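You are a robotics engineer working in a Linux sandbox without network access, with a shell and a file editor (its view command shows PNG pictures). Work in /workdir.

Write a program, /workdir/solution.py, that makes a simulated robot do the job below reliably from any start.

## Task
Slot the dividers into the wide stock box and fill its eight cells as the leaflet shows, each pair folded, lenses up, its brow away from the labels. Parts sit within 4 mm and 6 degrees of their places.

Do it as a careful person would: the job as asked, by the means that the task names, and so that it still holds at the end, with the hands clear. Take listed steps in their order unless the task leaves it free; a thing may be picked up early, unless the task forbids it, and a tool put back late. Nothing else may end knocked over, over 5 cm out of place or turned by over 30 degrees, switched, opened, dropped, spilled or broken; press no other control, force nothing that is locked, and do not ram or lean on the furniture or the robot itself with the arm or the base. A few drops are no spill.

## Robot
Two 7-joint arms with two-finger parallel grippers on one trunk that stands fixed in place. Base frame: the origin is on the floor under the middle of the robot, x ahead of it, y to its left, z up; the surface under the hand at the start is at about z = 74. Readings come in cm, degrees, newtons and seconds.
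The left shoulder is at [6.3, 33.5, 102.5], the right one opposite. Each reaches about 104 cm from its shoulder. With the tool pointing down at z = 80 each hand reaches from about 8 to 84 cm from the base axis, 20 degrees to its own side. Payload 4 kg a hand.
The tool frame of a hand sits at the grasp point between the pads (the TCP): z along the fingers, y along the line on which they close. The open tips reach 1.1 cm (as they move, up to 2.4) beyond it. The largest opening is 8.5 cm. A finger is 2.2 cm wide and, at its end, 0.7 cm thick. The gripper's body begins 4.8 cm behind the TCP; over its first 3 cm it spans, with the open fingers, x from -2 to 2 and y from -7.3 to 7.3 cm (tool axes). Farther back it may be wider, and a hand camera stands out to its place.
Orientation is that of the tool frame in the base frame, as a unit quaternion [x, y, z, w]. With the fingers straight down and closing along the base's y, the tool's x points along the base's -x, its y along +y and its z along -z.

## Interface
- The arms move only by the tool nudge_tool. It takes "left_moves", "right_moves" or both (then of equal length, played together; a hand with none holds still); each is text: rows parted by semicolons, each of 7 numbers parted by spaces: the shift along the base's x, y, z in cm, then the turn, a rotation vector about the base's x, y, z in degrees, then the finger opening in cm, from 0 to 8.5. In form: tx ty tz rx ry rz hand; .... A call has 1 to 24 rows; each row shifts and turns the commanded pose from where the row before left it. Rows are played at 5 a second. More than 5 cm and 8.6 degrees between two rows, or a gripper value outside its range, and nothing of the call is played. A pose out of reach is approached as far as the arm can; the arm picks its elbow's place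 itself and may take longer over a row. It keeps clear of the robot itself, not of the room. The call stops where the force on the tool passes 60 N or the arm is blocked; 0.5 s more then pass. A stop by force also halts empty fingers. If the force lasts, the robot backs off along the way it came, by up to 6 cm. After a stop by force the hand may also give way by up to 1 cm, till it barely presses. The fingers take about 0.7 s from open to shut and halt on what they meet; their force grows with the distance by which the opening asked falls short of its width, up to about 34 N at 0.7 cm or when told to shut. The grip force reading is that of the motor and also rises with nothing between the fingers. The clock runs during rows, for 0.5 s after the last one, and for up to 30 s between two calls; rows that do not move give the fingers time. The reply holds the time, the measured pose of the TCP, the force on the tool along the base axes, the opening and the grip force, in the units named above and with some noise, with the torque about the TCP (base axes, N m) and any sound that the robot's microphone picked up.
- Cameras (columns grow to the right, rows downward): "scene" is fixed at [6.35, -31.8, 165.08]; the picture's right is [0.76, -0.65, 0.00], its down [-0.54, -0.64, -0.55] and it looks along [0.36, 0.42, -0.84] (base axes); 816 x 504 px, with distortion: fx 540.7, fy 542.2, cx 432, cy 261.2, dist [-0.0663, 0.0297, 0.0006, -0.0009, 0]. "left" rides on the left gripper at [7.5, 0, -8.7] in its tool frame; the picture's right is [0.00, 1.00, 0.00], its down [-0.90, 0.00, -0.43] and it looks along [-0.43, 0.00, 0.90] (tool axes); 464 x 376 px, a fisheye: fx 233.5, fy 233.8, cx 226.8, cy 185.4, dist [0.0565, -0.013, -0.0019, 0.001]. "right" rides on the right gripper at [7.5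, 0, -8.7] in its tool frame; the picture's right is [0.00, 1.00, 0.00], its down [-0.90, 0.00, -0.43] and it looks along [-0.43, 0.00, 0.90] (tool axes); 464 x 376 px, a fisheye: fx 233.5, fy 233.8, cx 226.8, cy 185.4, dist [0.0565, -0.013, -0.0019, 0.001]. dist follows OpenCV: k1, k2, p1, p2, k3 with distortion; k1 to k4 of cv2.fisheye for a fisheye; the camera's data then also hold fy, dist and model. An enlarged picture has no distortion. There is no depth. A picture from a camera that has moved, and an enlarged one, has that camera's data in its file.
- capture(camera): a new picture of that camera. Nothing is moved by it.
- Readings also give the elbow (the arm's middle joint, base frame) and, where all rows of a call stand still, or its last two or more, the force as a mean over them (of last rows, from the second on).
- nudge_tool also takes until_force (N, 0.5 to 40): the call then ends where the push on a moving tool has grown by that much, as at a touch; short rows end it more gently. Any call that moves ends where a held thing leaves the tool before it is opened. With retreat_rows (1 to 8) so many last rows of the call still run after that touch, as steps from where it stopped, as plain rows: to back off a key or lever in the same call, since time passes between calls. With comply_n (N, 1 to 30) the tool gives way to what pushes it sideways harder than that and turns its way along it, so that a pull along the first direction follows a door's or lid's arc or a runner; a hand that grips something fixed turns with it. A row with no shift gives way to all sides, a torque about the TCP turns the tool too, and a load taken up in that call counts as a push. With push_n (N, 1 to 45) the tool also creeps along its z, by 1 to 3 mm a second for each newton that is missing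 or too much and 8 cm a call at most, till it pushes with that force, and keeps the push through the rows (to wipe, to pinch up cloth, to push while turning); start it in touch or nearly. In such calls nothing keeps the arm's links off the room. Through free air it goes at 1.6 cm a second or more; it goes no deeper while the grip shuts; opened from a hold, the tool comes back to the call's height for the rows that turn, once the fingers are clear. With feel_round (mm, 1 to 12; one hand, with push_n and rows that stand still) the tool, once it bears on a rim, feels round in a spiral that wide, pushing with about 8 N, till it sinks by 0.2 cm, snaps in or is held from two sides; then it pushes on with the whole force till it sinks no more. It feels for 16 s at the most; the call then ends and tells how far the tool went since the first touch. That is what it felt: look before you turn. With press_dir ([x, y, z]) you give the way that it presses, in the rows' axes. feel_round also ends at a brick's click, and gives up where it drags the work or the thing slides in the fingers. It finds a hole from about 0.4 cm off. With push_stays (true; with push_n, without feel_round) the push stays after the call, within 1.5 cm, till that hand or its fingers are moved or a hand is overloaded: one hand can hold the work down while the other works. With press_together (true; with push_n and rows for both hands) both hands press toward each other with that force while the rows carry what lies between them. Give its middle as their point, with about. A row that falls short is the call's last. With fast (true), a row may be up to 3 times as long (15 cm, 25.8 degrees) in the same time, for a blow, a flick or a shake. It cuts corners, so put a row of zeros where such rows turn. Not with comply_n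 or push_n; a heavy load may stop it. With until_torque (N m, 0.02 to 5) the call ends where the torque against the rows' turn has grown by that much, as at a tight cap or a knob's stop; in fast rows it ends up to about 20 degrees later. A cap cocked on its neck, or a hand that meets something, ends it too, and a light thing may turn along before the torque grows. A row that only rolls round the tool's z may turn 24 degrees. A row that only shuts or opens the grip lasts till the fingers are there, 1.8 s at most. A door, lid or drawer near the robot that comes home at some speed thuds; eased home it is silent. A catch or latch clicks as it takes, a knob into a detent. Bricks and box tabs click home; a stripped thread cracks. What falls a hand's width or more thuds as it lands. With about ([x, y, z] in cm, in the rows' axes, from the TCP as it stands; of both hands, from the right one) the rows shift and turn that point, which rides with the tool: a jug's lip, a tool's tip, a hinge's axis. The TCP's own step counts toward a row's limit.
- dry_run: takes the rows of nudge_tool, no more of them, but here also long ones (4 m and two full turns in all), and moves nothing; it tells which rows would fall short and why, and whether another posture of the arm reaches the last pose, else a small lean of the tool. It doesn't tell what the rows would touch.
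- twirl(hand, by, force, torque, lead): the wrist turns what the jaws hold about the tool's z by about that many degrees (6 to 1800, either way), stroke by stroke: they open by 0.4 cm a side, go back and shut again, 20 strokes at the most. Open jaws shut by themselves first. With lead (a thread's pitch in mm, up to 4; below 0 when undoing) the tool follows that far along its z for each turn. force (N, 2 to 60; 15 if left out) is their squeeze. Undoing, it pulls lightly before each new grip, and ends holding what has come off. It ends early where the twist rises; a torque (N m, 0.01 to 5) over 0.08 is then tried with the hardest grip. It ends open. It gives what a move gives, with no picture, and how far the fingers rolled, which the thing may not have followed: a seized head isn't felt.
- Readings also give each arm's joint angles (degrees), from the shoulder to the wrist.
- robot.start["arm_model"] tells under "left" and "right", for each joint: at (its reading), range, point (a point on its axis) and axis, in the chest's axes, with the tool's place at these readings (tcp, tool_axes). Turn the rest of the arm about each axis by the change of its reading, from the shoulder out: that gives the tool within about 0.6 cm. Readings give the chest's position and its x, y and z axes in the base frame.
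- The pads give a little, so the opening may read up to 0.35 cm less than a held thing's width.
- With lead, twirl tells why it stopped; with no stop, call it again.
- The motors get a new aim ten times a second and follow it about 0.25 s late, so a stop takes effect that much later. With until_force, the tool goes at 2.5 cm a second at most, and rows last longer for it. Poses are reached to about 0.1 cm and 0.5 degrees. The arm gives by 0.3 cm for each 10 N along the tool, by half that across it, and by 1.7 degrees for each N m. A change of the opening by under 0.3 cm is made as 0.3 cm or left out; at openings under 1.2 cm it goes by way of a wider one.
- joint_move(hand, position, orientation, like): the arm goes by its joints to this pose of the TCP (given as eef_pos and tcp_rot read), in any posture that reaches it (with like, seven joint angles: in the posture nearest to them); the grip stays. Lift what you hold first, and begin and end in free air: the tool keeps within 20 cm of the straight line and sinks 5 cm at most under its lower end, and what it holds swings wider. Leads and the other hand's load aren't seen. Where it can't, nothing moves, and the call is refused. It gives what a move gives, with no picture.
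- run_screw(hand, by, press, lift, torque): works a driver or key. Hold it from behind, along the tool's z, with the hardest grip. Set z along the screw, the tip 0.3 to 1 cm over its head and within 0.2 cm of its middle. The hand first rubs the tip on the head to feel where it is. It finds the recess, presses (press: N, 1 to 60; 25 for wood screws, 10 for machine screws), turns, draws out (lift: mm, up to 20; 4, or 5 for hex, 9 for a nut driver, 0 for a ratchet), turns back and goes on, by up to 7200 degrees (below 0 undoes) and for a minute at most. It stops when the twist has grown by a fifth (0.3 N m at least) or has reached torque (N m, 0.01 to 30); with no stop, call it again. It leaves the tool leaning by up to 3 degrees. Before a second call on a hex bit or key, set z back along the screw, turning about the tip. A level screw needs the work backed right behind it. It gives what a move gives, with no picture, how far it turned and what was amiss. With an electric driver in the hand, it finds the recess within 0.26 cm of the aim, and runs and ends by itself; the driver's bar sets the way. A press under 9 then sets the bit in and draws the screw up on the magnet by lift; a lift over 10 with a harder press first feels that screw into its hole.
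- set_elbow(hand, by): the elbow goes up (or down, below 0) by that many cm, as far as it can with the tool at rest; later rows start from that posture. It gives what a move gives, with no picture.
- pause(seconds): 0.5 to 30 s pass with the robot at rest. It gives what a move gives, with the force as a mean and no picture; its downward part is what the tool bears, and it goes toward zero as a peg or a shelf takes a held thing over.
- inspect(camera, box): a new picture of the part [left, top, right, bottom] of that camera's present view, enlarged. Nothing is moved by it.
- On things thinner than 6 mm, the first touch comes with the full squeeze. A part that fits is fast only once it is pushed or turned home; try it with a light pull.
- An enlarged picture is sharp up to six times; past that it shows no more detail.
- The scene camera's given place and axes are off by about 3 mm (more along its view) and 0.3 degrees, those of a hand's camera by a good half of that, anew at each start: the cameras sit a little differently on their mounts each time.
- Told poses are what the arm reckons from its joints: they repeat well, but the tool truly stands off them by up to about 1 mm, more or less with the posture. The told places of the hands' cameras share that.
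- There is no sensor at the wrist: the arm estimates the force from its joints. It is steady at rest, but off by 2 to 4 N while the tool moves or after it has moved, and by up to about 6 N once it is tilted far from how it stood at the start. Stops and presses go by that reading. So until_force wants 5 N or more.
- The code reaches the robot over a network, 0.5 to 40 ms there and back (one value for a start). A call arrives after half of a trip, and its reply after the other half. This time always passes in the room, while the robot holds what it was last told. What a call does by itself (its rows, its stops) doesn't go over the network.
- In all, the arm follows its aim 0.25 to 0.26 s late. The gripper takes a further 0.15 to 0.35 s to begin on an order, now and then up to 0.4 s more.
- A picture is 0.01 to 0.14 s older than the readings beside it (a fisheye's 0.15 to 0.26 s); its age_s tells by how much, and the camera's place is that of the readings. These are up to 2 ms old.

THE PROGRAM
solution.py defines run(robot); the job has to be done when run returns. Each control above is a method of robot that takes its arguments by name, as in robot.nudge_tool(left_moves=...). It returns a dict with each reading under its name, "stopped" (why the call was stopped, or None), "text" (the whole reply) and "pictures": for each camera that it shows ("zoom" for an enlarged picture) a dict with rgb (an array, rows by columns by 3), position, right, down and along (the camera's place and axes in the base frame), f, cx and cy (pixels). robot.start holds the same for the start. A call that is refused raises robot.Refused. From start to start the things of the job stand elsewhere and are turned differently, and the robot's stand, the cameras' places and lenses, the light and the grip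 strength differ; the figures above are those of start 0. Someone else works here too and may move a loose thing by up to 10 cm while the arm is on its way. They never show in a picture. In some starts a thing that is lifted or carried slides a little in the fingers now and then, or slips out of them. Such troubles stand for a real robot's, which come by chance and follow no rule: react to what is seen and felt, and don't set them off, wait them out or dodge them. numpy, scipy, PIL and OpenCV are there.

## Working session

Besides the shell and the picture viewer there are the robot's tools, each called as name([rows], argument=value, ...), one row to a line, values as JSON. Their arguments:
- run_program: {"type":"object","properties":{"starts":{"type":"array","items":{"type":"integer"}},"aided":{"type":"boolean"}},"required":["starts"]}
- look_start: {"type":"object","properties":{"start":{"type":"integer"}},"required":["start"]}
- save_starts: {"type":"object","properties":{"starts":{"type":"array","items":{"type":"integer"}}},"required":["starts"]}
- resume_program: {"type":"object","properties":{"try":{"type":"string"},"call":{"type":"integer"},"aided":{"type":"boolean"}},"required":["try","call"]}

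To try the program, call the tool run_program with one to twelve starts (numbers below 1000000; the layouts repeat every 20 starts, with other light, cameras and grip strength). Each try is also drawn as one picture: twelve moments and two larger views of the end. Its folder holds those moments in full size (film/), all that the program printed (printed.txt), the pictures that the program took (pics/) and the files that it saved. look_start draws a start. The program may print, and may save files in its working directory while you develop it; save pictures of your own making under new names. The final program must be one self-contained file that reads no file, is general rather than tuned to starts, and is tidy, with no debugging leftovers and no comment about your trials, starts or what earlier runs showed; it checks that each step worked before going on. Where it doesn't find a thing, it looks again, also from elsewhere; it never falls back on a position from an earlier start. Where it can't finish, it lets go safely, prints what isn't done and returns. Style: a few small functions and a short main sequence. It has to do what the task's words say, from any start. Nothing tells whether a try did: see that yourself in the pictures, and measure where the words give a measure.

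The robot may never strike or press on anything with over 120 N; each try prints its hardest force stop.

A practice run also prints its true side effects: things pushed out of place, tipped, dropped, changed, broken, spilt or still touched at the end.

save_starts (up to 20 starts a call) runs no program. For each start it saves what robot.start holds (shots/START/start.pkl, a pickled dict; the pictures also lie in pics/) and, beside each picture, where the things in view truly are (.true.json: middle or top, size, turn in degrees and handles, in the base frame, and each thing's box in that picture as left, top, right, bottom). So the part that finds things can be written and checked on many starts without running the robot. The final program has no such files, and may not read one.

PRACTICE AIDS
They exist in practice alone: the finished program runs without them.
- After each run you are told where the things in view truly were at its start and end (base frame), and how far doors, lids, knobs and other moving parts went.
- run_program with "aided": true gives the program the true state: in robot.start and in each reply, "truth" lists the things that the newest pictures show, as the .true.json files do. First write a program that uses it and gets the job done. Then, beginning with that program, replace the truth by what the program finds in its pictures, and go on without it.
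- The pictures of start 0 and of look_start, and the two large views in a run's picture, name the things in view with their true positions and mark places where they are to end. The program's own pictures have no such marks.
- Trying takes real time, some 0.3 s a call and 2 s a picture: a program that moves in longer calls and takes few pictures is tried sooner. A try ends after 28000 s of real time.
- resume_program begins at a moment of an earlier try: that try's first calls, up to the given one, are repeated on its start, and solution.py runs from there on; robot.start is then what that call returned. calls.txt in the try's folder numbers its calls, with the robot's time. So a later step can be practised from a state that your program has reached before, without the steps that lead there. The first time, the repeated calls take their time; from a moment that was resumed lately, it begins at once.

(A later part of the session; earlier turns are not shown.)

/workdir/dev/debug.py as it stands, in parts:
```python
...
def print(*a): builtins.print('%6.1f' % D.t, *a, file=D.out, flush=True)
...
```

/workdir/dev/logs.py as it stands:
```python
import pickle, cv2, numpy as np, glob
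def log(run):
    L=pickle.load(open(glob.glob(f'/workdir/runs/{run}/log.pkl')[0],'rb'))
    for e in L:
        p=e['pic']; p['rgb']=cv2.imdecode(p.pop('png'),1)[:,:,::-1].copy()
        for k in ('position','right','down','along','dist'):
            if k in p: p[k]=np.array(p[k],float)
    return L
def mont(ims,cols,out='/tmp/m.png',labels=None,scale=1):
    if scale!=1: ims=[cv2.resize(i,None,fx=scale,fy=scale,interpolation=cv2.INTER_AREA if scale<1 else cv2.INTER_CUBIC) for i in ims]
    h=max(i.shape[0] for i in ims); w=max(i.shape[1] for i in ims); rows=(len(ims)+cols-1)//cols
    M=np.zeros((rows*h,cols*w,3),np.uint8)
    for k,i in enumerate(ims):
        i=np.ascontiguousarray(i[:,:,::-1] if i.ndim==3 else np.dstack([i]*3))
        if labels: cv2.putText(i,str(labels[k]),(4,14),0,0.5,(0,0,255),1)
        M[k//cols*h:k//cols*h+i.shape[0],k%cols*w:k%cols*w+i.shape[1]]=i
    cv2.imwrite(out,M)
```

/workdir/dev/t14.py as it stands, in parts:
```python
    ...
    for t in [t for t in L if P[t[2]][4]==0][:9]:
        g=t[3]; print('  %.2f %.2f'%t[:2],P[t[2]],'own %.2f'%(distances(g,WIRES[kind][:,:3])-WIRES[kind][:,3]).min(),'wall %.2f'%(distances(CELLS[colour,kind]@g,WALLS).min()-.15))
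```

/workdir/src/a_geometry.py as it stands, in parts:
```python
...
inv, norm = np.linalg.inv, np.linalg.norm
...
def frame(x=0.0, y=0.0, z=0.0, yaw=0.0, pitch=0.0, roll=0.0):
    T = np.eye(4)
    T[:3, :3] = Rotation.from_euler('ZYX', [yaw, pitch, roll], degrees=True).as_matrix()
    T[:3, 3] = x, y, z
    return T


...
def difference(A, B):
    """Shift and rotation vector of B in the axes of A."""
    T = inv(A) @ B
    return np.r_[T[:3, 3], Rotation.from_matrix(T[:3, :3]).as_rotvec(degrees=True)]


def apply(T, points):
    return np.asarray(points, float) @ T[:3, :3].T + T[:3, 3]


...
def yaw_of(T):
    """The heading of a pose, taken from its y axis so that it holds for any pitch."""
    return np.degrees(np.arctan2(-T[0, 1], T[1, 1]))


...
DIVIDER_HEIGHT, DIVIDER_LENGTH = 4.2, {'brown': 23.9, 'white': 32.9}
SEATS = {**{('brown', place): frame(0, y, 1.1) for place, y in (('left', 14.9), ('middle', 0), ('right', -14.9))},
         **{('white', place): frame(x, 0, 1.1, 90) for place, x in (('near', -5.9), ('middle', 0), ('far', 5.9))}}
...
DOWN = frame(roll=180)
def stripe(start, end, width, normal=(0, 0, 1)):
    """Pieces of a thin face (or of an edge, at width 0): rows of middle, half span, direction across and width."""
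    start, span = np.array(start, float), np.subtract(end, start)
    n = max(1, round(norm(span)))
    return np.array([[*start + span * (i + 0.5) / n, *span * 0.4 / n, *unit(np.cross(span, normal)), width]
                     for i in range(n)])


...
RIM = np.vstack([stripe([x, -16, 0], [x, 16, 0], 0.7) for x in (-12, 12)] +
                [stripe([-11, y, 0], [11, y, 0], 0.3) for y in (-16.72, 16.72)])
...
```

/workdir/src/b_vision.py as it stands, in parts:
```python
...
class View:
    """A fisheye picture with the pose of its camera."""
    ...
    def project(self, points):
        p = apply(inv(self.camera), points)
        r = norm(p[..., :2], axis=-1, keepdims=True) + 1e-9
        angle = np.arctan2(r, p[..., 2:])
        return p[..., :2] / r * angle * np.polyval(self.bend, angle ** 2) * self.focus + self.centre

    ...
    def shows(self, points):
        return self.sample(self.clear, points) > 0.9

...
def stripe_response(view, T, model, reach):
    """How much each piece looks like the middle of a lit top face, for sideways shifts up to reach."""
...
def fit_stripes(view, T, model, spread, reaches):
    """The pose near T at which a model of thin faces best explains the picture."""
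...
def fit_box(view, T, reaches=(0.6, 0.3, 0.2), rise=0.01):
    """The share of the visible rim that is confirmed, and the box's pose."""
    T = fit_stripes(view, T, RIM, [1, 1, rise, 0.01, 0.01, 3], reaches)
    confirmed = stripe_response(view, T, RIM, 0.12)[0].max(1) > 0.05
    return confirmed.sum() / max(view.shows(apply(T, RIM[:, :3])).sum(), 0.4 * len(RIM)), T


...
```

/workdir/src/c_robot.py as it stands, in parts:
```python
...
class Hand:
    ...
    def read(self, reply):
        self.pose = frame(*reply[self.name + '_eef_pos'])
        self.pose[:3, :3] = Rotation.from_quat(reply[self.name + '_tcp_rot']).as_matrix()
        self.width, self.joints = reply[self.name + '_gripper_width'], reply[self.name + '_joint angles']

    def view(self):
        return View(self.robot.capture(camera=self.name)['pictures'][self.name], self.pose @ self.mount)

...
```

```bash
cd /workdir; cat dev/aided.py | sed -n 1,200p
```

```text
import pickle, time
LOG = []
import builtins
OUT = open('out.txt', 'w')
def print(*a): builtins.print(*a, file=OUT, flush=True)
def snap(h, tag, box=None):
    r = h.robot.capture(camera=h.name) if box is None else h.robot.inspect(camera=h.name, box=box)
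    pic = dict(r['pictures'][h.name if box is None else 'zoom'])
    pic['png'] = cv2.imencode('.png', pic.pop('rgb')[:, :, ::-1])[1]
    LOG.append(dict(tag=tag, hand=h.name, pic=pic, tool=h.pose.copy(), width=h.width, truth=r.get('truth', []), t=h.reply['t']))
    return r.get('truth', [])
def zoom(h, tag, P, half):
    d = apply(inv(h.pose), P) - [7.5, 0, -8.7]
    x, y, z = d[1], d @ [-0.901, 0, -0.433], d @ [-0.433, 0, 0.901]
    r = np.hypot(x, y); th = np.arctan2(r, z); th *= 1 + 0.0565 * th ** 2
    u, v = np.clip(226.8 + 233.5 * th * x / r, half, 463 - half), np.clip(185.4 + 233.5 * th * y / r, half, 375 - half)
    return snap(h, tag, [int(u - half), int(v - half), int(u + half), int(v + half)])
def find(truth, name, near=None):
    l = [t for t in truth if t['name'] == name]
    if near is not None: l.sort(key=lambda t: np.linalg.norm(np.array(t['centre']) - near))
    return l[0] if l else None
def show(t): return None if t is None else (t['centre'], t['yaw'], t['tilt'], t['foot_top_z'])
def state(h): 
    r = h.reply
    return 'w %.2f F %s J %s el %s %s' % (h.width, r[h.name + '_ft_force'], np.round(r[h.name + '_joint angles']).astype(int).tolist(), np.round(r[h.name + '_elbow']).astype(int).tolist(), r['stopped'] or '')
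def up(T, dz): return frame(z=dz) @ T
def view(target, dist, yaw=0, pitch=20):
    T = frame(yaw=yaw, pitch=-pitch) @ DOWN
    T[:3, 3] = np.array(target) - apply(T, np.array([7.5, 0, -8.7]) + dist * np.array([-0.433, 0, 0.901]))
    return T
def park_pose(h):
    if h.side < 0: return frame(36, -48, 98) @ DOWN
    return frame(38, apply(W.box, [38 - W.box[0, 3], 42, 0])[1], 98) @ DOWN
class Abort(Exception): pass
class Timed:
    def __init__(s, r): s.r = r; s.start = r.start; s.T = {}; s.t = 0
    def __getattr__(s, n):
        def f(**k):
            t = time.time(); r = getattr(s.r, n)(**k); t1 = r.get('t', s.t)
            s.T.setdefault(n, []).append((t1 - s.t, time.time() - t)); s.t = t1; return r
        return f
def elbow(h):
    j = h.reply[h.name + '_joint angles']
    if not -20 < j[2] < 40:
        s = state(h); h.read(h.robot.set_elbow(hand=h.name, by=20)); print('  elbow', s[-62:], '->', state(h)[-62:])
def allowed(h, T): return h.reaches(T) and (h.side > 0 or apply(inv(W.box), T[:3, 3])[1] < 20)
def mv(h, *p, **k):
    ok = h.go(*p, **k)
    if h.side > 0 and W.box is not None: W.el = max(W.el, apply(inv(W.box), h.reply['left_elbow'])[1])
    if not ok and not k.get('until_force'):
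        print('  !!STOP', h.name, h.pose[:3, 3], p[-1][:3, 3], state(h))
        if not h.reply['stopped']: raise Abort()
    return ok
class W: el = 0; box = None; active = None; known = {}
def use(h):
    if W.active not in (None, h):
        o = W.active; mv(o, up(o.pose, max(0, 95 - o.pose[2, 3])), park_pose(o))
    W.active = h
def note(truth):
    b = find(truth, 'wide stock box')
    if b:
        T = frame(b['centre'][0], b['centre'][1], 75.3, (b['yaw'] + 45) % 90 - 45)
        if W.box is not None and np.linalg.norm(T - W.box) > 0.15: print('  box moved', np.round(W.box[:2, 3], 1), '->', show(b))
        W.box = T
    for t in truth:
        if 'glasses' in t['name']:
            o = W.known.get(t['name'])
            if o and t['name'] != W.cur and np.linalg.norm(np.array(o['centre']) - t['centre']) > 0.35: print('  MOVED', t['name'], show(o), '->', show(t))
            W.known[t['name']] = t
    return truth
def divider_grasps(kind):
    for pitch in (15, 25, 5, 35):
        for off in ((0, -3, -6, -8.8) if kind == 'brown' else (3, -3, 6, -6, -9)):
            for yaw in (0, 180):
                yield frame(yaw=yaw) @ frame(off, 0, -1.4, pitch=-pitch) @ DOWN @ frame(z=-2.4)
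def do_divider(hands, kind, guess, seat_local):
    name = kind + ' divider'; W.cur = name
    for attempt in range(3):
        seat = W.box @ seat_local
        hands = sorted(hands, key=lambda h: h.side)
        opts = [(h, G) for G in divider_grasps(kind) for h in hands if all(h.reaches(T) and abs(h.twist(T)) < 110 for T in (guess @ G, seat @ G, up(guess @ G, 9), up(seat @ G, 7)))]
        h, G = opts[0]; use(h)
        h.opening = 1.5
        mv(h, up(h.pose, max(0, 92 - h.pose[2, 3])), up(guess @ G, 11), up(guess @ G, 9), up(guess @ G, 9)); elbow(h)
        t = find(note(snap(h, 'hover ' + name)), name, guess[:3, 3] - [0, 0, 2.1])
        T = frame(*t['centre'][:2], t['foot_top_z'][1], yaw_of(guess) + (t['yaw'] - yaw_of(guess) + 90) % 180 - 90)
        if np.linalg.norm(T[:3, 3] - guess[:3, 3]) > 0.5: print('  MOVED', name, guess[:3, 3], show(t))
        if t['tilt'] > 5: print('  FLAT', show(t)); return
        mv(h, up(T @ G, 2.2)); t2 = find(note(snap(h, 'close ' + name)), name, guess[:3, 3] - [0, 0, 2.1])
        if t2 is None or np.linalg.norm(np.subtract(t2['centre'], t['centre'])) > 0.3: print('  MOVED(close)', name, show(t), show(t2))
        if not mv(h, up(T @ G, 2.0), T @ G, step=1, until_force=7): print('  touch on pick', state(h))
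        h.grip(0)
        def rel(tag):
            t = find(note(snap(h, tag + ' ' + name)), name, (h.pose @ inv(G))[:3, 3] - [0, 0, 2.1]); E = h.pose @ inv(G)
            if t is None: print('  ', tag, 'not listed'); return
            d = apply(inv(E), t['centre']) + [0, 0, 2.1]
            if np.linalg.norm(d) > 0.22 or t['tilt'] > 1.5: print('  SLID', tag, np.round(d, 2), show(t), state(h))
            return t
        ok = mv(h, up(T @ G, 6.3), step=2); rel('lifted')
        ok = ok and mv(h, up(seat @ G, 5.9), up(seat @ G, 5.9)); t = rel('carried')
        if not ok or h.width < 0.15:
            h.robot.pause(seconds=1.5); h.opening = 1.5; mv(h, up(h.pose, 12)); tr = snap(h, 'lost ' + name)
            print('  LOST', name, [show(t) for t in tr if t['name'] == name]); raise Abort()
        seat = W.box @ seat_local
        d = (h.pose @ inv(G))[:3, 3] - t['centre']; d[2] = 0
        P = frame(*d) @ seat @ G
        mv(h, up(P, 4.8))
        mv(h, up(P, 4.6), up(P, -0.3), step=0.6, until_force=8)
        dz = h.pose[2, 3] - P[2, 3]; s = state(h)
        h.grip(1.4); mv(h, up(h.pose, 10), step=3)
        t = find(note(snap(h, 'after ' + name)), name, seat[:3, 3] - [0, 0, 2.1])
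        e = apply(inv(W.box @ seat_local), t['centre']) + [0, 0, 2.1]
        if np.abs(e).max() > 0.25 or abs(dz) > 0.25: print(name, h.name, 'dz %.2f' % dz, 'err', e.round(1), t['tilt'], s[:80])
        if t['foot_top_z'][1] > 79.8: raise Abort()
        return
def glasses_grasps():
    for lean in (12, 18):
        for flip in (0, 180):
            for side in (1, -1):
                yield frame(-1.3, 3.4 * side, -0.1 if side > 0 else -0.5, roll=(lean if side > 0 else 5 - lean)) @ frame(yaw=flip) @ DOWN @ frame(z=-2.0)
def gpose(t): return frame(*t['centre'], t['yaw'] + 90)
def do_glasses(hands, name, cell_local):
    W.cur = name
    for attempt in range(4):
        t = W.known[name]; T = gpose(t); cell = W.box @ cell_local
        if abs(t['tilt'] - 5) > 12: print('  SKIP tilted', name, show(t)); return
        hands = sorted(hands, key=lambda h: h is not W.active)
        opts = [(h, G) for G in glasses_grasps() for h in hands if all(allowed(h, X) for X in (T @ G, cell @ G, up(T @ G, 8), up(cell @ G, 7)))]
        if not opts: print('  SKIP reach', name); return
        h, G = opts[0]; use(h); h.opening = 5.7
        mv(h, up(h.pose, max(0, 90 - h.pose[2, 3])), up(T @ G, 11), up(T @ G, 8), up(T @ G, 8)); elbow(h)
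        t = find(note(zoom(h, 'hoverzoom ' + name, T[:3, 3], 115)), name)
        if t is None: print('  GONE', name); return
        if np.linalg.norm(gpose(t)[:3, 3] - T[:3, 3]) > 0.5: print('  MOVED(cur)', name, T[:3, 3], show(t)); continue
        T = gpose(t); P = T @ G
        mv(h, P @ frame(z=-2.8)); t2 = find(note(zoom(h, 'close ' + name, T[:3, 3], 150)), name)
        if t2 is None or np.linalg.norm(np.subtract(t2['centre'], t['centre'])) > 0.3:
            print('  MOVED(close)', name, show(t), show(t2)); mv(h, up(h.pose, 12)); note(snap(h, 'moved')); continue
        if not mv(h, P @ frame(z=-2.6), P, step=1, until_force=7): print('  touch on pick', state(h))
        h.grip(0)
        def rel(tag):
            E = h.pose @ inv(G); t = find(note(zoom(h, tag + ' ' + name, E[:3, 3], 170)), name)
            if t is None: print('  ', tag, 'not listed'); return
            d = apply(inv(E), t['centre']); a = wrap(t['yaw'] + 90 - yaw_of(E))
            if np.linalg.norm(d) > 0.3 or abs(t['tilt'] - 5) > 2 or abs(a) > 2: print('  SLID', tag, np.round(d, 2), 'yaw %.1f' % a, show(t), state(h))
            return t
        if h.width < 4.5: print('  MISSED', state(h)); h.grip(5.7); mv(h, up(h.pose, 10)); print('  now', show(t), show(find(note(snap(h, 'missed')), name))); continue
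        ok = mv(h, up(P, 82.6 - T[2, 3]), step=2); rel('lifted')
        ok = ok and mv(h, up(cell @ G, 6), up(cell @ G, 6)); note(snap(h, 'carriedwide ' + name)); t = rel('carried')
        if not ok or h.width < 4:
            h.robot.pause(seconds=1.5); h.opening = 5.7; mv(h, up(h.pose, 12)); tr = note(snap(h, 'lost ' + name))
            print('  LOST', name, show(find(tr, name))); continue
        cell = W.box @ cell_local
        P = cell @ inv(gpose(t)) @ h.pose
        mv(h, up(P, 4.6))
        mv(h, up(P, 4.4), up(P, -0.1), step=0.8, until_force=6); dz = h.pose[2, 3] - P[2, 3]; s = state(h)
        h.grip(h.width + 0.5); mv(h, h.pose @ frame(z=-4), up(h.pose @ frame(z=-4), 6), step=2)
        t = find(note(zoom(h, 'after ' + name, cell[:3, 3], 115)), name)
        e = apply(inv(W.box @ cell_local), t['centre'])
        if np.abs(e).max() > 0.25 or abs(dz) > 0.25: print(name, h.name, 'dz %.2f' % dz, 'err', e.round(1), 'yaw', t['yaw'], t['tilt'], s[:70])
        return
def main(robot):
    L, R = hands = [Hand(robot, n) for n in ('left', 'right')]
    W.cur = None; W.box = None; W.active = None; W.known = {}
    for h in hands: h.swing(frame(43, 4 + 16 * h.side, 104, pitch=-12) @ DOWN); h.grip(8.5)
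    for h in hands:
        note(snap(h, 'survey'))
        for b in ([40, 0, 250, 210], [214, 0, 424, 210], [40, 90, 250, 300], [214, 90, 424, 300]): note(snap(h, 'surveyzoom', b))
    if W.box is None:
        w = sorted([t for e in LOG for t in e['truth'] if t['name'] == 'white divider'], key=lambda t: t['centre'][0])[0]
        W.box = frame(*w['centre'][:2], 75.3, w['yaw'] + 90) @ frame(-14.6)
    mv(R, park_pose(R))
    for h in hands:
        use(h)
        for yaw, pitch, dist, at in ((0, 20, 34, -4), (75 * -h.side, 20, 32, 0), (100 * h.side, 10, 30, 0), (0, 0, 22, 0)):
            T = view(apply(W.box, [at, 0, 3]), dist, yaw, pitch)
            if not h.reaches(T): print('  view out of reach', h.name, yaw, h.stretch(T), h.twist(T)); continue
            mv(h, T, T); elbow(h); note(snap(h, 'calib'))
    kit = W.box.copy(); print('box', np.round(kit[:2, 3], 1), yaw_of(kit))
    for y, to in ((-38.4, 14.9), (-41.9, 0), (-45.4, -14.9)): do_divider(hands, 'brown', kit @ frame(2.5, y, 3.8), frame(0, to, 4.2))
    for x, to in ((14.6, -5.9), (17.7, 0), (20.8, 5.9)): do_divider(hands, 'white', kit @ frame(x, 0, 3.8, 90), frame(to, 0, 4.2, 90))
    for kind, y in (('sunglasses', 7.45), ('reading glasses', -7.45)):
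        for colour, x in zip(('blue', 'green', 'yellow', 'red'), (8.85, 2.95, -2.95, -8.85)):
            if colour + ' ' + kind not in W.known: print('  UNSEEN', colour, kind); continue
            do_glasses(hands, colour + ' ' + kind, frame(x, y, 1.3))
    h = W.active; T = view(apply(W.box, [-4, 0, 3]), 30); mv(h, T); h.settle(T); snap(h, 'final'); use(None)
def run(robot):
    LOG.clear()
    robot = Timed(robot); t0 = time.time()
    try: main(robot)
    except Abort: print('ABORT')
    finally:
        pickle.dump(LOG, open('log.pkl', 'wb'))
        print('real %.0f' % (time.time() - t0), time.ctime(t0)[11:19], 'elbow', round(W.el))
```

```bash
cd /workdir; cat > dev/t15.py <<'E'
import sys; sys.path.insert(0,'/workdir/dev'); sys.path.insert(0,'/workdir')
from logs import *
exec(open('/workdir/src/a_geometry.py').read()); exec(open('/workdir/src/b_vision.py').read())
L=log(sys.argv[1])
for i,e in enumerate(L[:int(sys.argv[2])]):
    if e['box'] is None: continue
    b=[t for t in e['truth'] if t['name']=='wide stock box']
    cam=e['tool']@e['mount']
    print(i,e['tag'],e['hand'],'eye',np.round(apply(inv(e['box']),cam[:3,3]),1),'hd %.0f'%yaw_of(e['tool']@DOWN),'box before',np.round(e['box'][:3,3],2),'%.1f'%yaw_of(e['box']),'sup %.2f'%e.get('support',-1), (b[0]['centre'],b[0]['yaw']) if b else '')
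E
python dev/t15.py 015_start20 42
```

```text
2 calibrate right eye [ 9.1 -4.  19.9] hd 0 box before [45.86 13.72 78.44] 0.2 sup 0.93 ([45.5, 13.7, 76.6], -90.0)
3 calibrate right eye [ 9.3 -4.2 19.8] hd 0 box before [45.64 13.93 78.47] -0.2 sup 0.96 ([45.5, 13.7, 76.6], -90.0)
4 calibrate left eye [ 9.   3.8 19.9] hd -0 box before [45.61 13.78 78.43] -0.1 sup 0.92 ([45.5, 13.7, 76.6], -90.0)
5 calibrate left eye [ 8.6  4.  19.7] hd -0 box before [45.83 13.68 78.47] 0.1 sup 0.94 ([45.5, 13.7, 76.6], -90.0)
6 survey left eye [ 1.7 28.1 23.8] hd 1 box before [45.58 13.85 78.3 ] 0.1 sup -1.00 
7 survey left eye [ 1.8 42.1 23.7] hd -0 box before [45.58 13.85 78.3 ] 0.1 sup -1.00 
8 survey left eye [15.8 42.  23.8] hd -0 box before [45.58 13.85 78.3 ] 0.1 sup -1.00 
9 survey left eye [15.7 28.1 23.7] hd 0 box before [45.58 13.85 78.3 ] 0.1 sup -1.00 
10 survey left eye [15.7  0.1 23.7] hd 0 box before [45.58 13.85 78.3 ] 0.1 sup 0.93 ([45.5, 13.7, 76.6], -90.0)
11 survey left eye [ 1.8  0.1 23.8] hd 0 box before [45.56 13.82 78.29] 0.1 sup 0.96 ([45.5, 13.7, 76.6], -90.0)
12 survey right eye [  2.1 -28.   23.9] hd 0 box before [45.54 13.92 78.28] 0.2 sup -1.00 
13 survey right eye [ 16.  -28.2  23.9] hd 0 box before [45.54 13.92 78.28] 0.2 sup -1.00 
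14 survey right eye [ 16.  -42.2  23.8] hd 0 box before [45.54 13.92 78.28] 0.2 sup -1.00 
15 survey right eye [  1.9 -42.1  23.9] hd 0 box before [45.54 13.92 78.28] 0.2 sup -1.00 
16 locate_divider right eye [ 16.3 -29.6  20.6] hd 1 box before [45.54 13.92 78.28] 0.2 sup -1.00 
17 locate_divider right eye [  4.4 -38.7  20.6] hd 0 box before [45.54 13.92 78.28] 0.2 sup -1.00 
18 insert_divider right eye [ 4.3 14.8 19. ] hd 0 box before [45.54 13.92 78.28] 0.2 sup 0.94 
19 locate_divider left eye [-0.2 23.7 20.8] hd -0 box before [45.58 13.75 78.28] -0.3 sup -1.00 
20 locate_divider left eye [-0.2 14.9 20.9] hd -0 box before [45.58 13.75 78.28] -0.3 sup 0.97 
21 locate_divider right eye [ 15.4 -33.2  20.6] hd -0 box before [45.42 14.01 78.32] 0.0 sup -1.00 
22 locate_divider right eye [  3.4 -42.4  20.6] hd 0 box before [45.42 14.01 78.32] 0.0 sup -1.00 
23 insert_divider right eye [ 4.3 -0.2 19. ] hd 0 box before [45.42 14.01 78.32] 0.0 sup 0.99 ([45.4, 13.9, 76.6], -90.0)
24 locate_divider left eye [-0.2  8.8 20.8] hd -0 box before [45.47 14.08 78.3 ] -0.2 sup 0.99 ([45.2, 14.0, 76.6], -90.0)
25 locate_divider left eye [-0.1  0.2 20.8] hd -0 box before [45.32 13.98 78.33] -0.0 sup 0.93 ([45.2, 14.0, 76.6], -90.0)
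26 locate_divider right eye [ 14.9 -36.8  20.6] hd 0 box before [45.3  13.98 78.33] -0.1 sup -1.00 
27 locate_divider right eye [  3.  -45.9  20.5] hd 0 box before [45.3  13.98 78.33] -0.1 sup -1.00 
28 insert_divider right eye [  4.3 -15.   18.9] hd -0 box before [45.3  13.98 78.33] -0.1 sup 0.96 
29 locate_divider right eye [ -0.1 -24.1  20.9] hd -1 box before [45.37 13.99 78.35] -0.3 sup -1.00 
30 locate_divider right eye [  0.  -15.1  21. ] hd -0 box before [45.37 13.99 78.35] -0.3 sup 0.92 
31 locate_divider right eye [ 5.6 16.5 20.6] hd 91 box before [45.29 13.82 78.34] -0.5 sup 0.79 ([45.2, 13.8, 76.6], -90.0)
32 locate_divider right eye [15.   0.3 20.6] hd 91 box before [45.29 13.82 78.34] -0.5 sup 0.88 
33 insert_divider right eye [-5.8  2.1 19. ] hd 90 box before [45.31 13.41 78.34] -0.8 sup 0.95 ([45.2, 13.8, 76.6], -90.0)
34 locate_divider right eye [ 6.2 17.4 20.7] hd 90 box before [45.12 12.88 78.33] -0.5 sup -1.00 ([45.0, 13.7, 76.6], -90.0)
35 locate_divider right eye [15.1  1.  20.5] hd 90 box before [45.12 12.88 78.33] -0.5 sup 0.84 
36 insert_divider right eye [-5.8  2.2 19.1] hd 89 box before [45.02 12.85 78.34] -0.7 sup 0.92 ([45.0, 13.7, 76.6], -90.0)
37 locate_divider right eye [ 6.4 17.5 20.7] hd 90 box before [44.91 12.83 78.3 ] -0.5 sup -1.00 ([44.9, 13.7, 76.6], -90.0)
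38 locate_divider right eye [15.3  1.2 20.5] hd 90 box before [44.91 12.83 78.3 ] -0.5 sup 0.83 
39 insert_divider right eye [-5.7  2.  19.1] hd 89 box before [44.88 13.06 78.32] -0.6 sup 0.92 ([44.9, 13.7, 76.6], -90.0)
40 locate_divider right eye [ 6.  17.3 20.7] hd 90 box before [44.94 12.72 78.34] -1.1 sup -1.00 ([44.9, 13.7, 76.6], -91.0)
41 locate_divider right eye [15.2  1.2 20.5] hd 90 box before [44.94 12.72 78.34] -1.1 sup 0.81 
```

```bash
cd /workdir; cat > dev/t16.py <<'E'
import sys; sys.path.insert(0,'/workdir/dev'); sys.path.insert(0,'/workdir')
from logs import *
exec(open('/workdir/src/a_geometry.py').read()); exec(open('/workdir/src/b_vision.py').read())
L=log(sys.argv[1]); ims=[]
tb=None
idx=[int(a) for a in sys.argv[2:]]
for i,e in enumerate(L):
    b=[t for t in e['truth'] if t['name']=='wide stock box']
    if b: tb=frame(*b[0]['centre'][:2],78.4,(b[0]['yaw']+45)%90-45)
    if i not in idx: continue
    v=View(e['pic'],e['tool']@e['mount']); S=2
    im=cv2.resize(e['pic']['rgb'],None,fx=S,fy=S,interpolation=cv2.INTER_CUBIC)
    s,T=fit_box(v,tb)
    print(i,'from truth',round(s,2),difference(tb,T).round(2))
    s,T2=fit_box(v,e['box'])
    print(i,'from est',round(s,2),difference(tb,T2).round(2))
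    for TT,c in ((tb,(0,255,0)),(T2,(255,0,0))):
        for p in v.project(apply(TT,RIM[:,:3])): cv2.circle(im,tuple(np.round((p+0.5)*S-0.5).astype(int)),1,c,-1)
    ims.append(im)
mont(ims,2)
E
python dev/t16.py 015_start20 31 32 33 28
```

```text
28 from truth 0.95 [ 0.16 -0.    0.01  0.    0.   -0.31]
28 from est 0.96 [ 0.17 -0.01 -0.05  0.01  0.01 -0.29]
31 from truth 0.79 [-0.02  0.12  0.    0.   -0.   -0.64]
31 from est 0.79 [ 0.    0.12 -0.06  0.01  0.01 -0.62]
32 from truth 0.81 [ 0.12 -0.42 -0.01 -0.   -0.   -0.73]
32 from est 0.88 [ 0.11 -0.39 -0.06  0.01  0.01 -0.76]
33 from truth 0.92 [-0.08  0.03 -0.05 -0.    0.   -0.55]
33 from est 0.95 [-0.08 -0.92 -0.07  0.01  0.01 -0.52]
```

View /tmp/m.png

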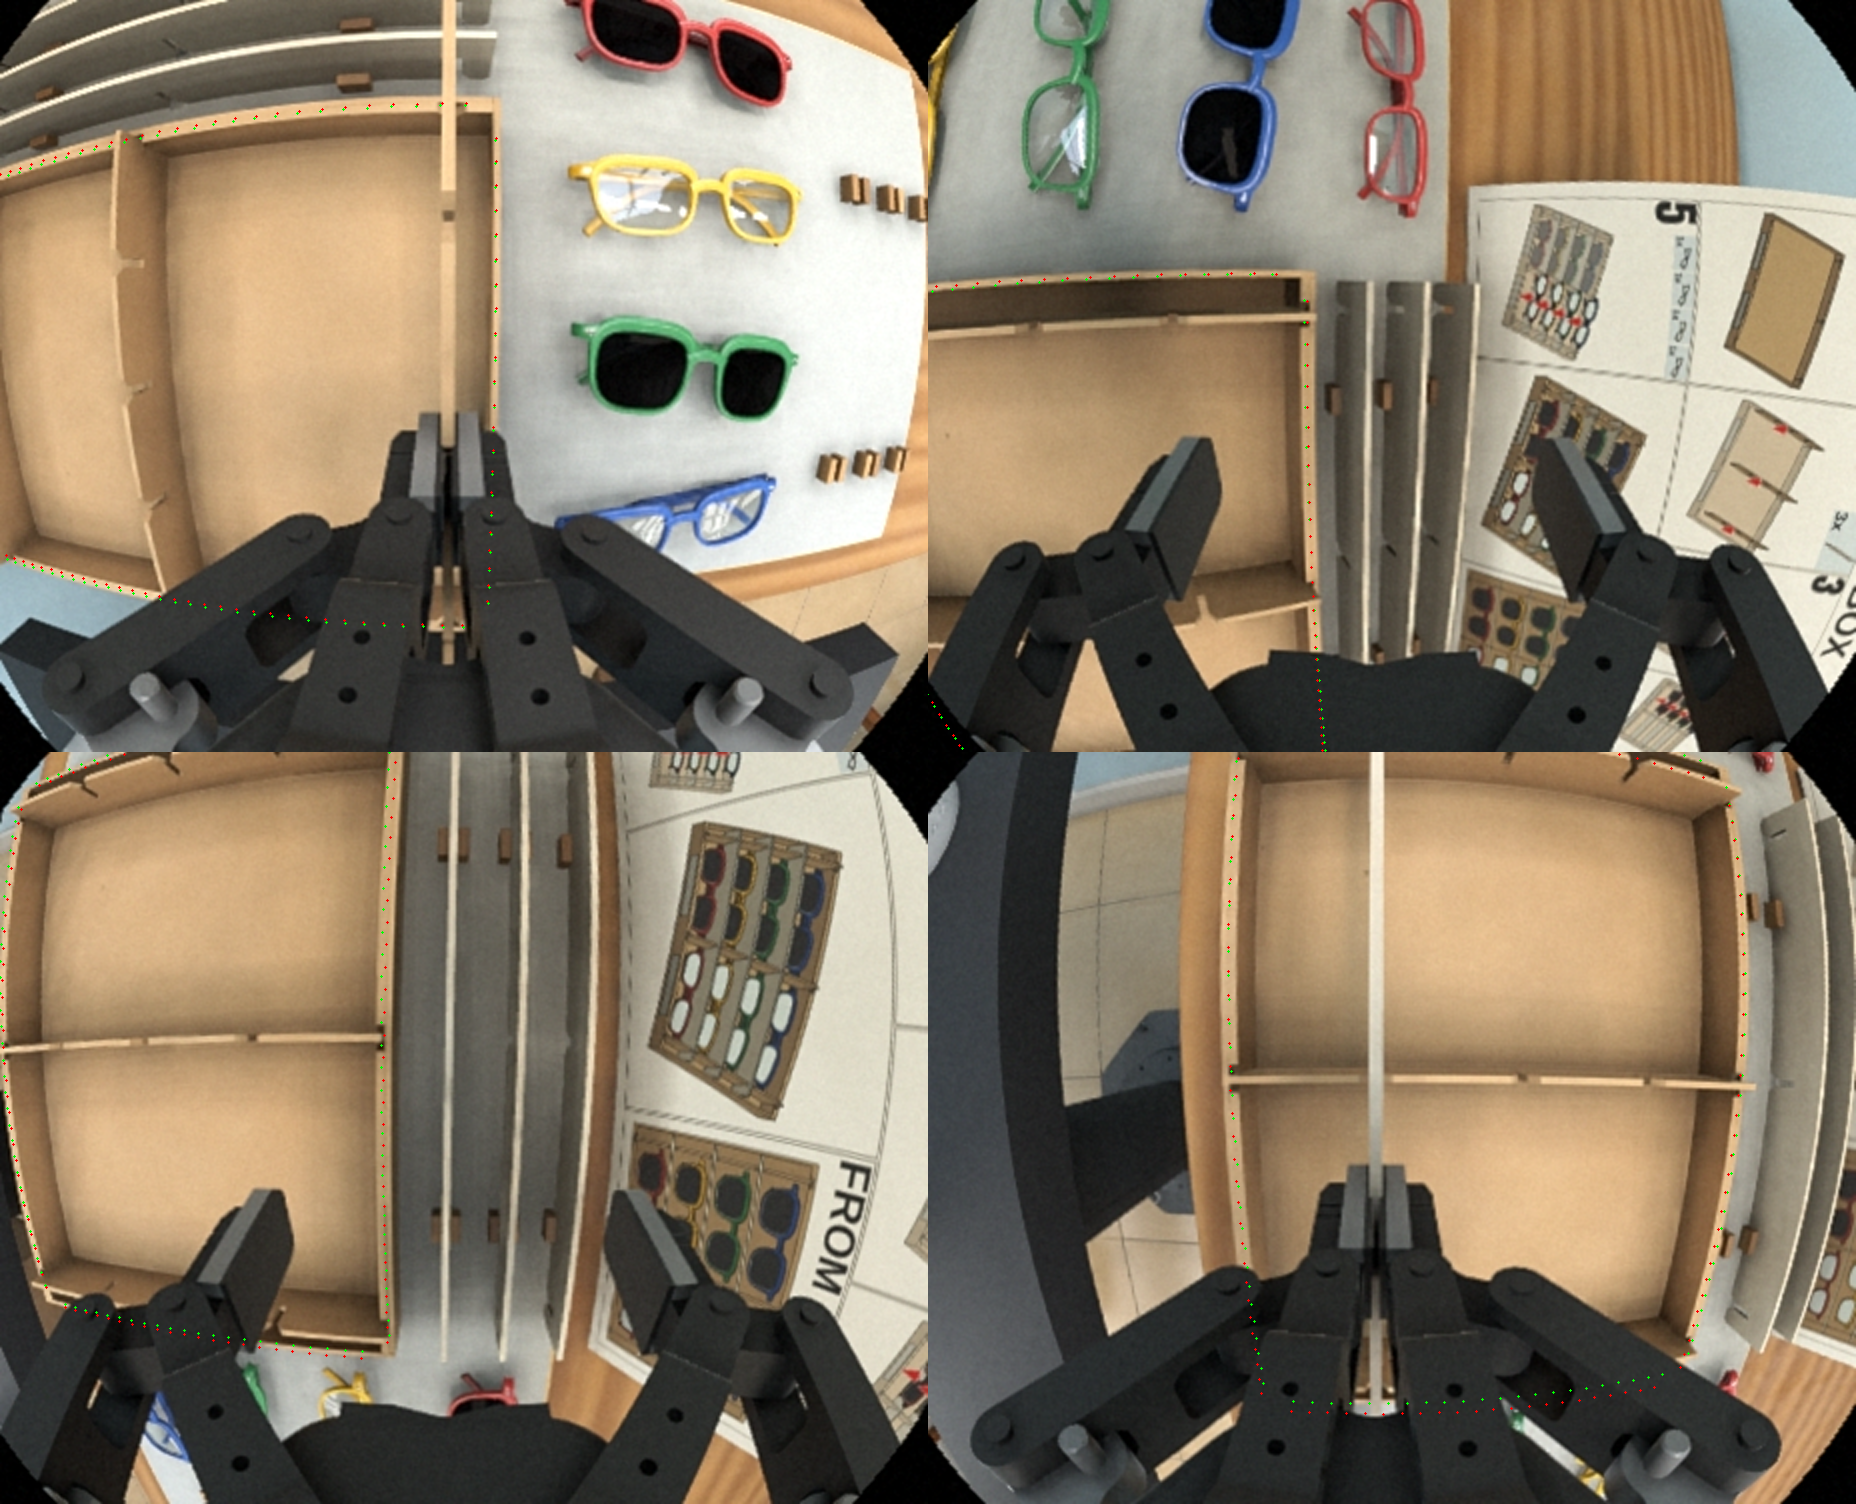

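```bash
cd /workdir; cat > dev/t17.py <<'E'
import sys; sys.path.insert(0,'/workdir/dev'); sys.path.insert(0,'/workdir')
from logs import *
exec(open('/workdir/src/a_geometry.py').read()); exec(open('/workdir/src/b_vision.py').read())
def top(key):
    T=SEATS[key]; l=DIVIDER_LENGTH[key[0]]/2-1
    return stripe(*apply(T,[[-l,0,0],[l,0,0]]),0.3)
def fb(view,T,model,reaches=(0.6,0.3,0.2),rise=0.01):
    T = fit_stripes(view, T, model, [1, 1, rise, 0.01, 0.01, 3], reaches)
    confirmed = stripe_response(view, T, model, 0.12)[0].max(1) > 0.05
    return confirmed.sum() / max(view.shows(apply(T, model[:, :3])).sum(), 0.4 * len(model)), T
keys=list(SEATS); names=[k[0]+' divider '+k[1] for k in keys]
for run in sys.argv[1:]:
    L=log(run); print(run)
    for i,e in enumerate(L):
        b=[t for t in e['truth'] if t['name']=='wide stock box']
        if not b or e['box'] is None or e['cur'] is None: continue
        tb=frame(*b[0]['centre'][:2],e['box'][2,3],(b[0]['yaw']+45)%90-45)
        v=View(e['pic'],e['tool']@e['mount']); x,y,z=apply(inv(tb),v.eye)
        if abs(x)>16 or abs(y)>17: continue
        n=names.index(e['cur']); model=np.vstack([RIM]+[top(k) for k in keys[:n]])
        s1,T1=fb(v,tb@frame(0.15,-0.3),RIM); s2,T2=fb(v,tb@frame(0.15,-0.3),model)
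        print(i,e['tag'][:6],e['hand'][0],n,'eye %5.1f %5.1f hd %4.0f'%(x,y,yaw_of(e['tool']@DOWN)),'rim %.2f'%s1,difference(tb,T1)[[0,1,5]].round(2),'all %.2f'%s2,difference(tb,T2)[[0,1,5]].round(2))
E
python dev/t17.py 015_start20 015_start37 015_start22 015_start31 | cut -c1-120
```

```text
015_start20
23 insert r 1 eye   4.3  -0.1 hd    0 rim 0.99 [ 0.07  0.18 -0.17] all 0.99 [ 0.06  0.23 -0.17]
24 locate l 1 eye   0.1   8.9 hd   -0 rim 0.99 [ 0.12 -0.02 -0.04] all 0.99 [ 0.12 -0.03 -0.05]
25 locate l 1 eye   0.1   0.2 hd   -0 rim 0.93 [ 0.1  -0.02 -0.06] all 0.95 [ 0.1   0.13 -0.03]
31 locate r 3 eye   5.9  16.5 hd   91 rim 0.79 [ 0.    0.12 -0.62] all 0.79 [ 0.    0.1  -0.62]
33 insert r 3 eye  -5.7   1.8 hd   90 rim 0.90 [-0.07 -0.   -0.52] all 0.94 [-0.07  0.14 -0.52]
34 locate r 3 eye   6.5  16.6 hd   90 rim 0.81 [-0.15  0.24 -0.35] all 0.79 [-0.15  0.23 -0.34]
36 insert r 3 eye  -5.8   1.4 hd   89 rim 0.90 [-0.09 -0.65 -0.55] all 0.98 [-0.08  0.17 -0.54]
37 locate r 3 eye   6.6  16.5 hd   90 rim 0.83 [-0.01  0.1  -0.44] all 0.82 [-0.01  0.08 -0.44]
39 insert r 3 eye  -5.7   1.4 hd   89 rim 0.95 [ 0.06  0.09 -1.06] all 0.93 [ 0.06  0.01 -1.08]
40 locate r 3 eye   6.1  16.3 hd   90 rim 0.81 [0.06 0.07 0.07] all 0.80 [0.06 0.06 0.08]
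42 insert r 3 eye  -5.8   1.2 hd   89 rim 0.88 [ 0.    1.8  -0.09] all 0.95 [-0.    0.08 -0.07]
43 locate r 3 eye   6.2  16.4 hd   90 rim 0.81 [0.06 0.02 0.01] all 0.80 [ 0.06 -0.   -0.01]
45 insert r 3 eye  -5.7   1.4 hd   89 rim 0.89 [-0.08 -0.78  0.04] all 0.97 [-0.08  0.17  0.05]
46 locate r 3 eye   6.2  16.4 hd   90 rim 0.81 [ 0.06  0.1  -0.03] all 0.80 [ 0.05  0.08 -0.07]
48 insert r 3 eye  -5.6   1.4 hd   89 rim 0.96 [-0.11  0.17  0.03] all 0.92 [-0.11  0.08  0.06]
49 locate r 3 eye   6.5  16.6 hd   90 rim 0.79 [-0.21  0.27  0.34] all 0.78 [-0.22  0.25  0.31]
51 insert r 3 eye  -5.8   1.3 hd   89 rim 0.92 [-0.02 -0.88  0.02] all 0.96 [-0.02  0.13  0.01]
015_start37
29 insert r 1 eye   4.4   0.1 hd    1 rim 0.96 [-0.02  0.03  0.15] all 0.97 [-0.   -0.02  0.14]
30 locate r 1 eye   0.3   9.4 hd    1 rim 0.96 [ 0.11 -0.01  0.17] all 0.97 [ 0.11 -0.01  0.13]
31 locate r 1 eye   0.3   0.2 hd    1 rim 0.93 [0.11 0.07 0.09] all 0.95 [0.12 0.04 0.09]
37 locate r 3 eye   6.6  15.6 hd   89 rim 0.83 [ 0.04  0.1  -0.2 ] all 0.82 [ 0.04  0.1  -0.17]
39 insert r 3 eye  -6.2   2.4 hd   91 rim 0.97 [ 0.03 -0.75 -0.06] all 0.95 [ 0.03  0.1  -0.06]
40 locate r 3 eye -15.0   0.1 hd   91 rim 0.95 [ 0.1   0.19 -0.17] all 0.93 [ 0.1   0.06 -0.12]
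41 locate r 3 eye  -6.1   0.0 hd   91 rim 0.96 [ 0.07  0.22 -0.25] all 0.96 [ 0.07  0.04 -0.25]
42 locate r 4 eye   9.3  16.6 hd   91 rim 0.74 [-0.03  0.07 -0.23] all 0.61 [-0.03  0.08 -0.23]
44 insert r 4 eye  -0.3   2.6 hd   91 rim 0.98 [ 0.06 -0.96 -0.17] all 0.96 [ 0.07  0.07 -0.07]
45 locate r 4 eye   9.6  16.3 hd   90 rim 0.74 [ 0.01  0.07 -0.22] all 0.60 [ 0.02  0.08 -0.2 ]
47 insert r 4 eye   0.1   3.1 hd   91 rim 0.99 [-0.02 -1.   -0.17] all 0.95 [-0.03  0.06 -0.11]
48 locate r 4 eye   8.8  14.6 hd   90 rim 0.86 [-0.03  0.08 -0.02] all 0.71 [-0.02  0.07  0.  ]
50 insert r 4 eye  -0.4   2.4 hd   91 rim 0.90 [-0.02 -0.84 -0.16] all 0.96 [-0.01  0.   -0.18]
51 locate r 4 eye  10.0  16.3 hd   89 rim 0.65 [ 0.   -0.01 -0.35] all 0.54 [ 0.01  0.01 -0.35]
53 insert r 4 eye   0.0   2.2 hd   91 rim 0.92 [-0.07 -0.96 -0.2 ] all 0.96 [-0.04  0.1  -0.21]
54 locate r 4 eye   8.8  14.5 hd   90 rim 0.83 [ 0.07  0.04 -0.12] all 0.71 [ 0.07  0.04 -0.11]
55 locate r 4 eye  10.8  14.3 hd   90 rim 0.81 [ 0.06  0.03 -0.21] all 0.70 [ 0.06  0.04 -0.18]
57 locate r 4 eye   6.7  14.6 hd   90 rim 0.93 [0.02 0.12 0.12] all 0.91 [0.03 0.13 0.13]
58 locate r 4 eye  12.5  15.4 hd   90 rim 0.44 [ 0.05 -0.03  0.04] all 0.35 [ 0.06 -0.02  0.09]
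015_start22
24 insert r 0 eye   5.0  14.7 hd    0 rim 0.62 [-0.38  0.27 -1.19] all 0.62 [-0.38  0.27 -1.19]
34 insert r 1 eye   6.7  -0.3 hd    0 rim 0.94 [ 0.    0.11 -0.12] all 0.95 [ 0.01  0.07 -0.14]
35 locate r 1 eye   0.4   8.9 hd    1 rim 0.97 [-0.06 -0.02 -0.28] all 0.98 [-0.06 -0.02 -0.33]
36 locate r 1 eye   0.5  -0.1 hd    1 rim 0.94 [ 0.02 -0.01 -0.44] all 0.95 [ 0.02 -0.04 -0.45]
47 survey l 2 eye  15.8  -1.0 hd    0 rim 0.94 [ 0.08  0.09 -0.17] all 0.96 [ 0.08  0.02 -0.14]
48 survey l 2 eye   2.1  -0.6 hd    1 rim 0.96 [-0.08  0.07  0.05] all 0.98 [-0.08  0.01  0.01]
64 survey l 2 eye   3.2   3.3 hd    1 rim 0.95 [-0.   -0.1   0.01] all 0.95 [ 0.02  0.09 -0.02]
80 survey l 2 eye   5.7  -3.1 hd    1 rim 0.96 [ 0.01  0.13 -0.05] all 0.98 [ 0.01  0.09 -0.01]
92 insert l 3 eye  -5.8  -1.7 hd  -89 rim 0.89 [-0.01 -0.17 -0.06] all 0.94 [-0.   -0.   -0.13]
93 locate l 3 eye -14.8  -5.1 hd  -89 rim 0.94 [0.   0.04 0.11] all 0.92 [0.   0.08 0.1 ]
94 locate l 3 eye  -5.7   0.4 hd  -89 rim 0.97 [-0.05 -0.08  0.05] all 0.98 [-0.05  0.08  0.05]
97 insert l 4 eye  -0.0  -2.2 hd  -89 rim 0.93 [-0.12 -0.52 -0.01] all 0.94 [-0.11  0.01  0.1 ]
100 insert l 4 eye   0.0  -2.5 hd  -89 rim 0.91 [-0.   -0.68  0.16] all 0.95 [ 0.01 -0.06  0.18]
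103 insert l 4 eye  -0.0  -2.7 hd  -89 rim 0.91 [-0.06  0.14  0.05] all 0.94 [-0.04 -0.1   0.08]
106 insert l 4 eye   0.2  -3.1 hd  -89 rim 0.96 [0.01 0.18 0.53] all 0.95 [ 0.02 -0.11  0.55]
109 insert l 4 eye   0.1  -3.0 hd  -89 rim 0.92 [-0.06  0.1   0.05] all 0.92 [-0.05 -0.05  0.13]
112 insert l 4 eye  -0.1  -3.3 hd  -89 rim 0.92 [-0.04  0.13  0.12] all 0.95 [-0.03 -0.    0.13]
115 insert l 4 eye   0.2  -3.3 hd  -89 rim 0.92 [-0.07  0.13  0.26] all 0.94 [-0.07 -0.05  0.27]
015_start31
26 insert r 1 eye   4.4  -0.1 hd    1 rim 0.72 [-0.06 -0.28 -0.39] all 0.57 [-0.06 -0.28 -0.39]
27 locate l 1 eye   0.1   9.0 hd    1 rim 0.97 [0.1  0.06 0.26] all 0.98 [0.1  0.05 0.24]
28 locate l 1 eye   0.2   0.2 hd    1 rim 0.93 [0.02 0.06 0.29] all 0.94 [0.02 0.07 0.26]
35 locate l 3 eye  15.6  -1.2 hd  -90 rim 0.93 [0.07 0.29 0.1 ] all 0.94 [0.07 0.09 0.08]
36 insert l 3 eye  -5.7  -1.9 hd  -90 rim 0.92 [ 0.07 -0.03 -0.1 ] all 0.91 [ 0.07  0.02 -0.09]
37 locate l 3 eye -14.9   0.1 hd  -90 rim 0.93 [0.11 0.14 0.07] all 0.92 [0.11 0.08 0.06]
38 locate l 3 eye  -5.7  -0.0 hd  -90 rim 0.95 [ 0.03 -0.19 -0.05] all 0.97 [ 0.03  0.01 -0.05]
41 insert l 4 eye   0.0  -2.3 hd  -90 rim 0.90 [ 0.07 -0.71 -0.02] all 0.93 [ 0.08  0.   -0.  ]
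44 insert l 4 eye   0.0  -3.3 hd  -90 rim 0.93 [ 0.02 -0.04 -0.19] all 0.95 [ 0.03 -0.07 -0.19]
47 insert l 4 eye   0.1  -3.9 hd  -90 rim 0.97 [0.02 0.12 0.18] all 0.94 [0.03 0.01 0.18]
50 insert l 4 eye   0.0  -4.1 hd  -90 rim 0.95 [0.   0.08 0.33] all 0.97 [-0.    0.02  0.37]
53 insert l 4 eye   0.0  -4.3 hd  -90 rim 0.97 [-0.04 -0.02  0.15] all 0.95 [-0.04 -0.07  0.22]
56 insert l 4 eye   0.1  -4.0 hd  -90 rim 0.97 [0.06 0.03 0.28] all 0.92 [ 0.04 -0.07  0.37]
59 insert l 4 eye   0.1  -4.2 hd  -90 rim 1.00 [ 0.   -0.01  0.36] all 0.97 [-0.   -0.03  0.37]
```

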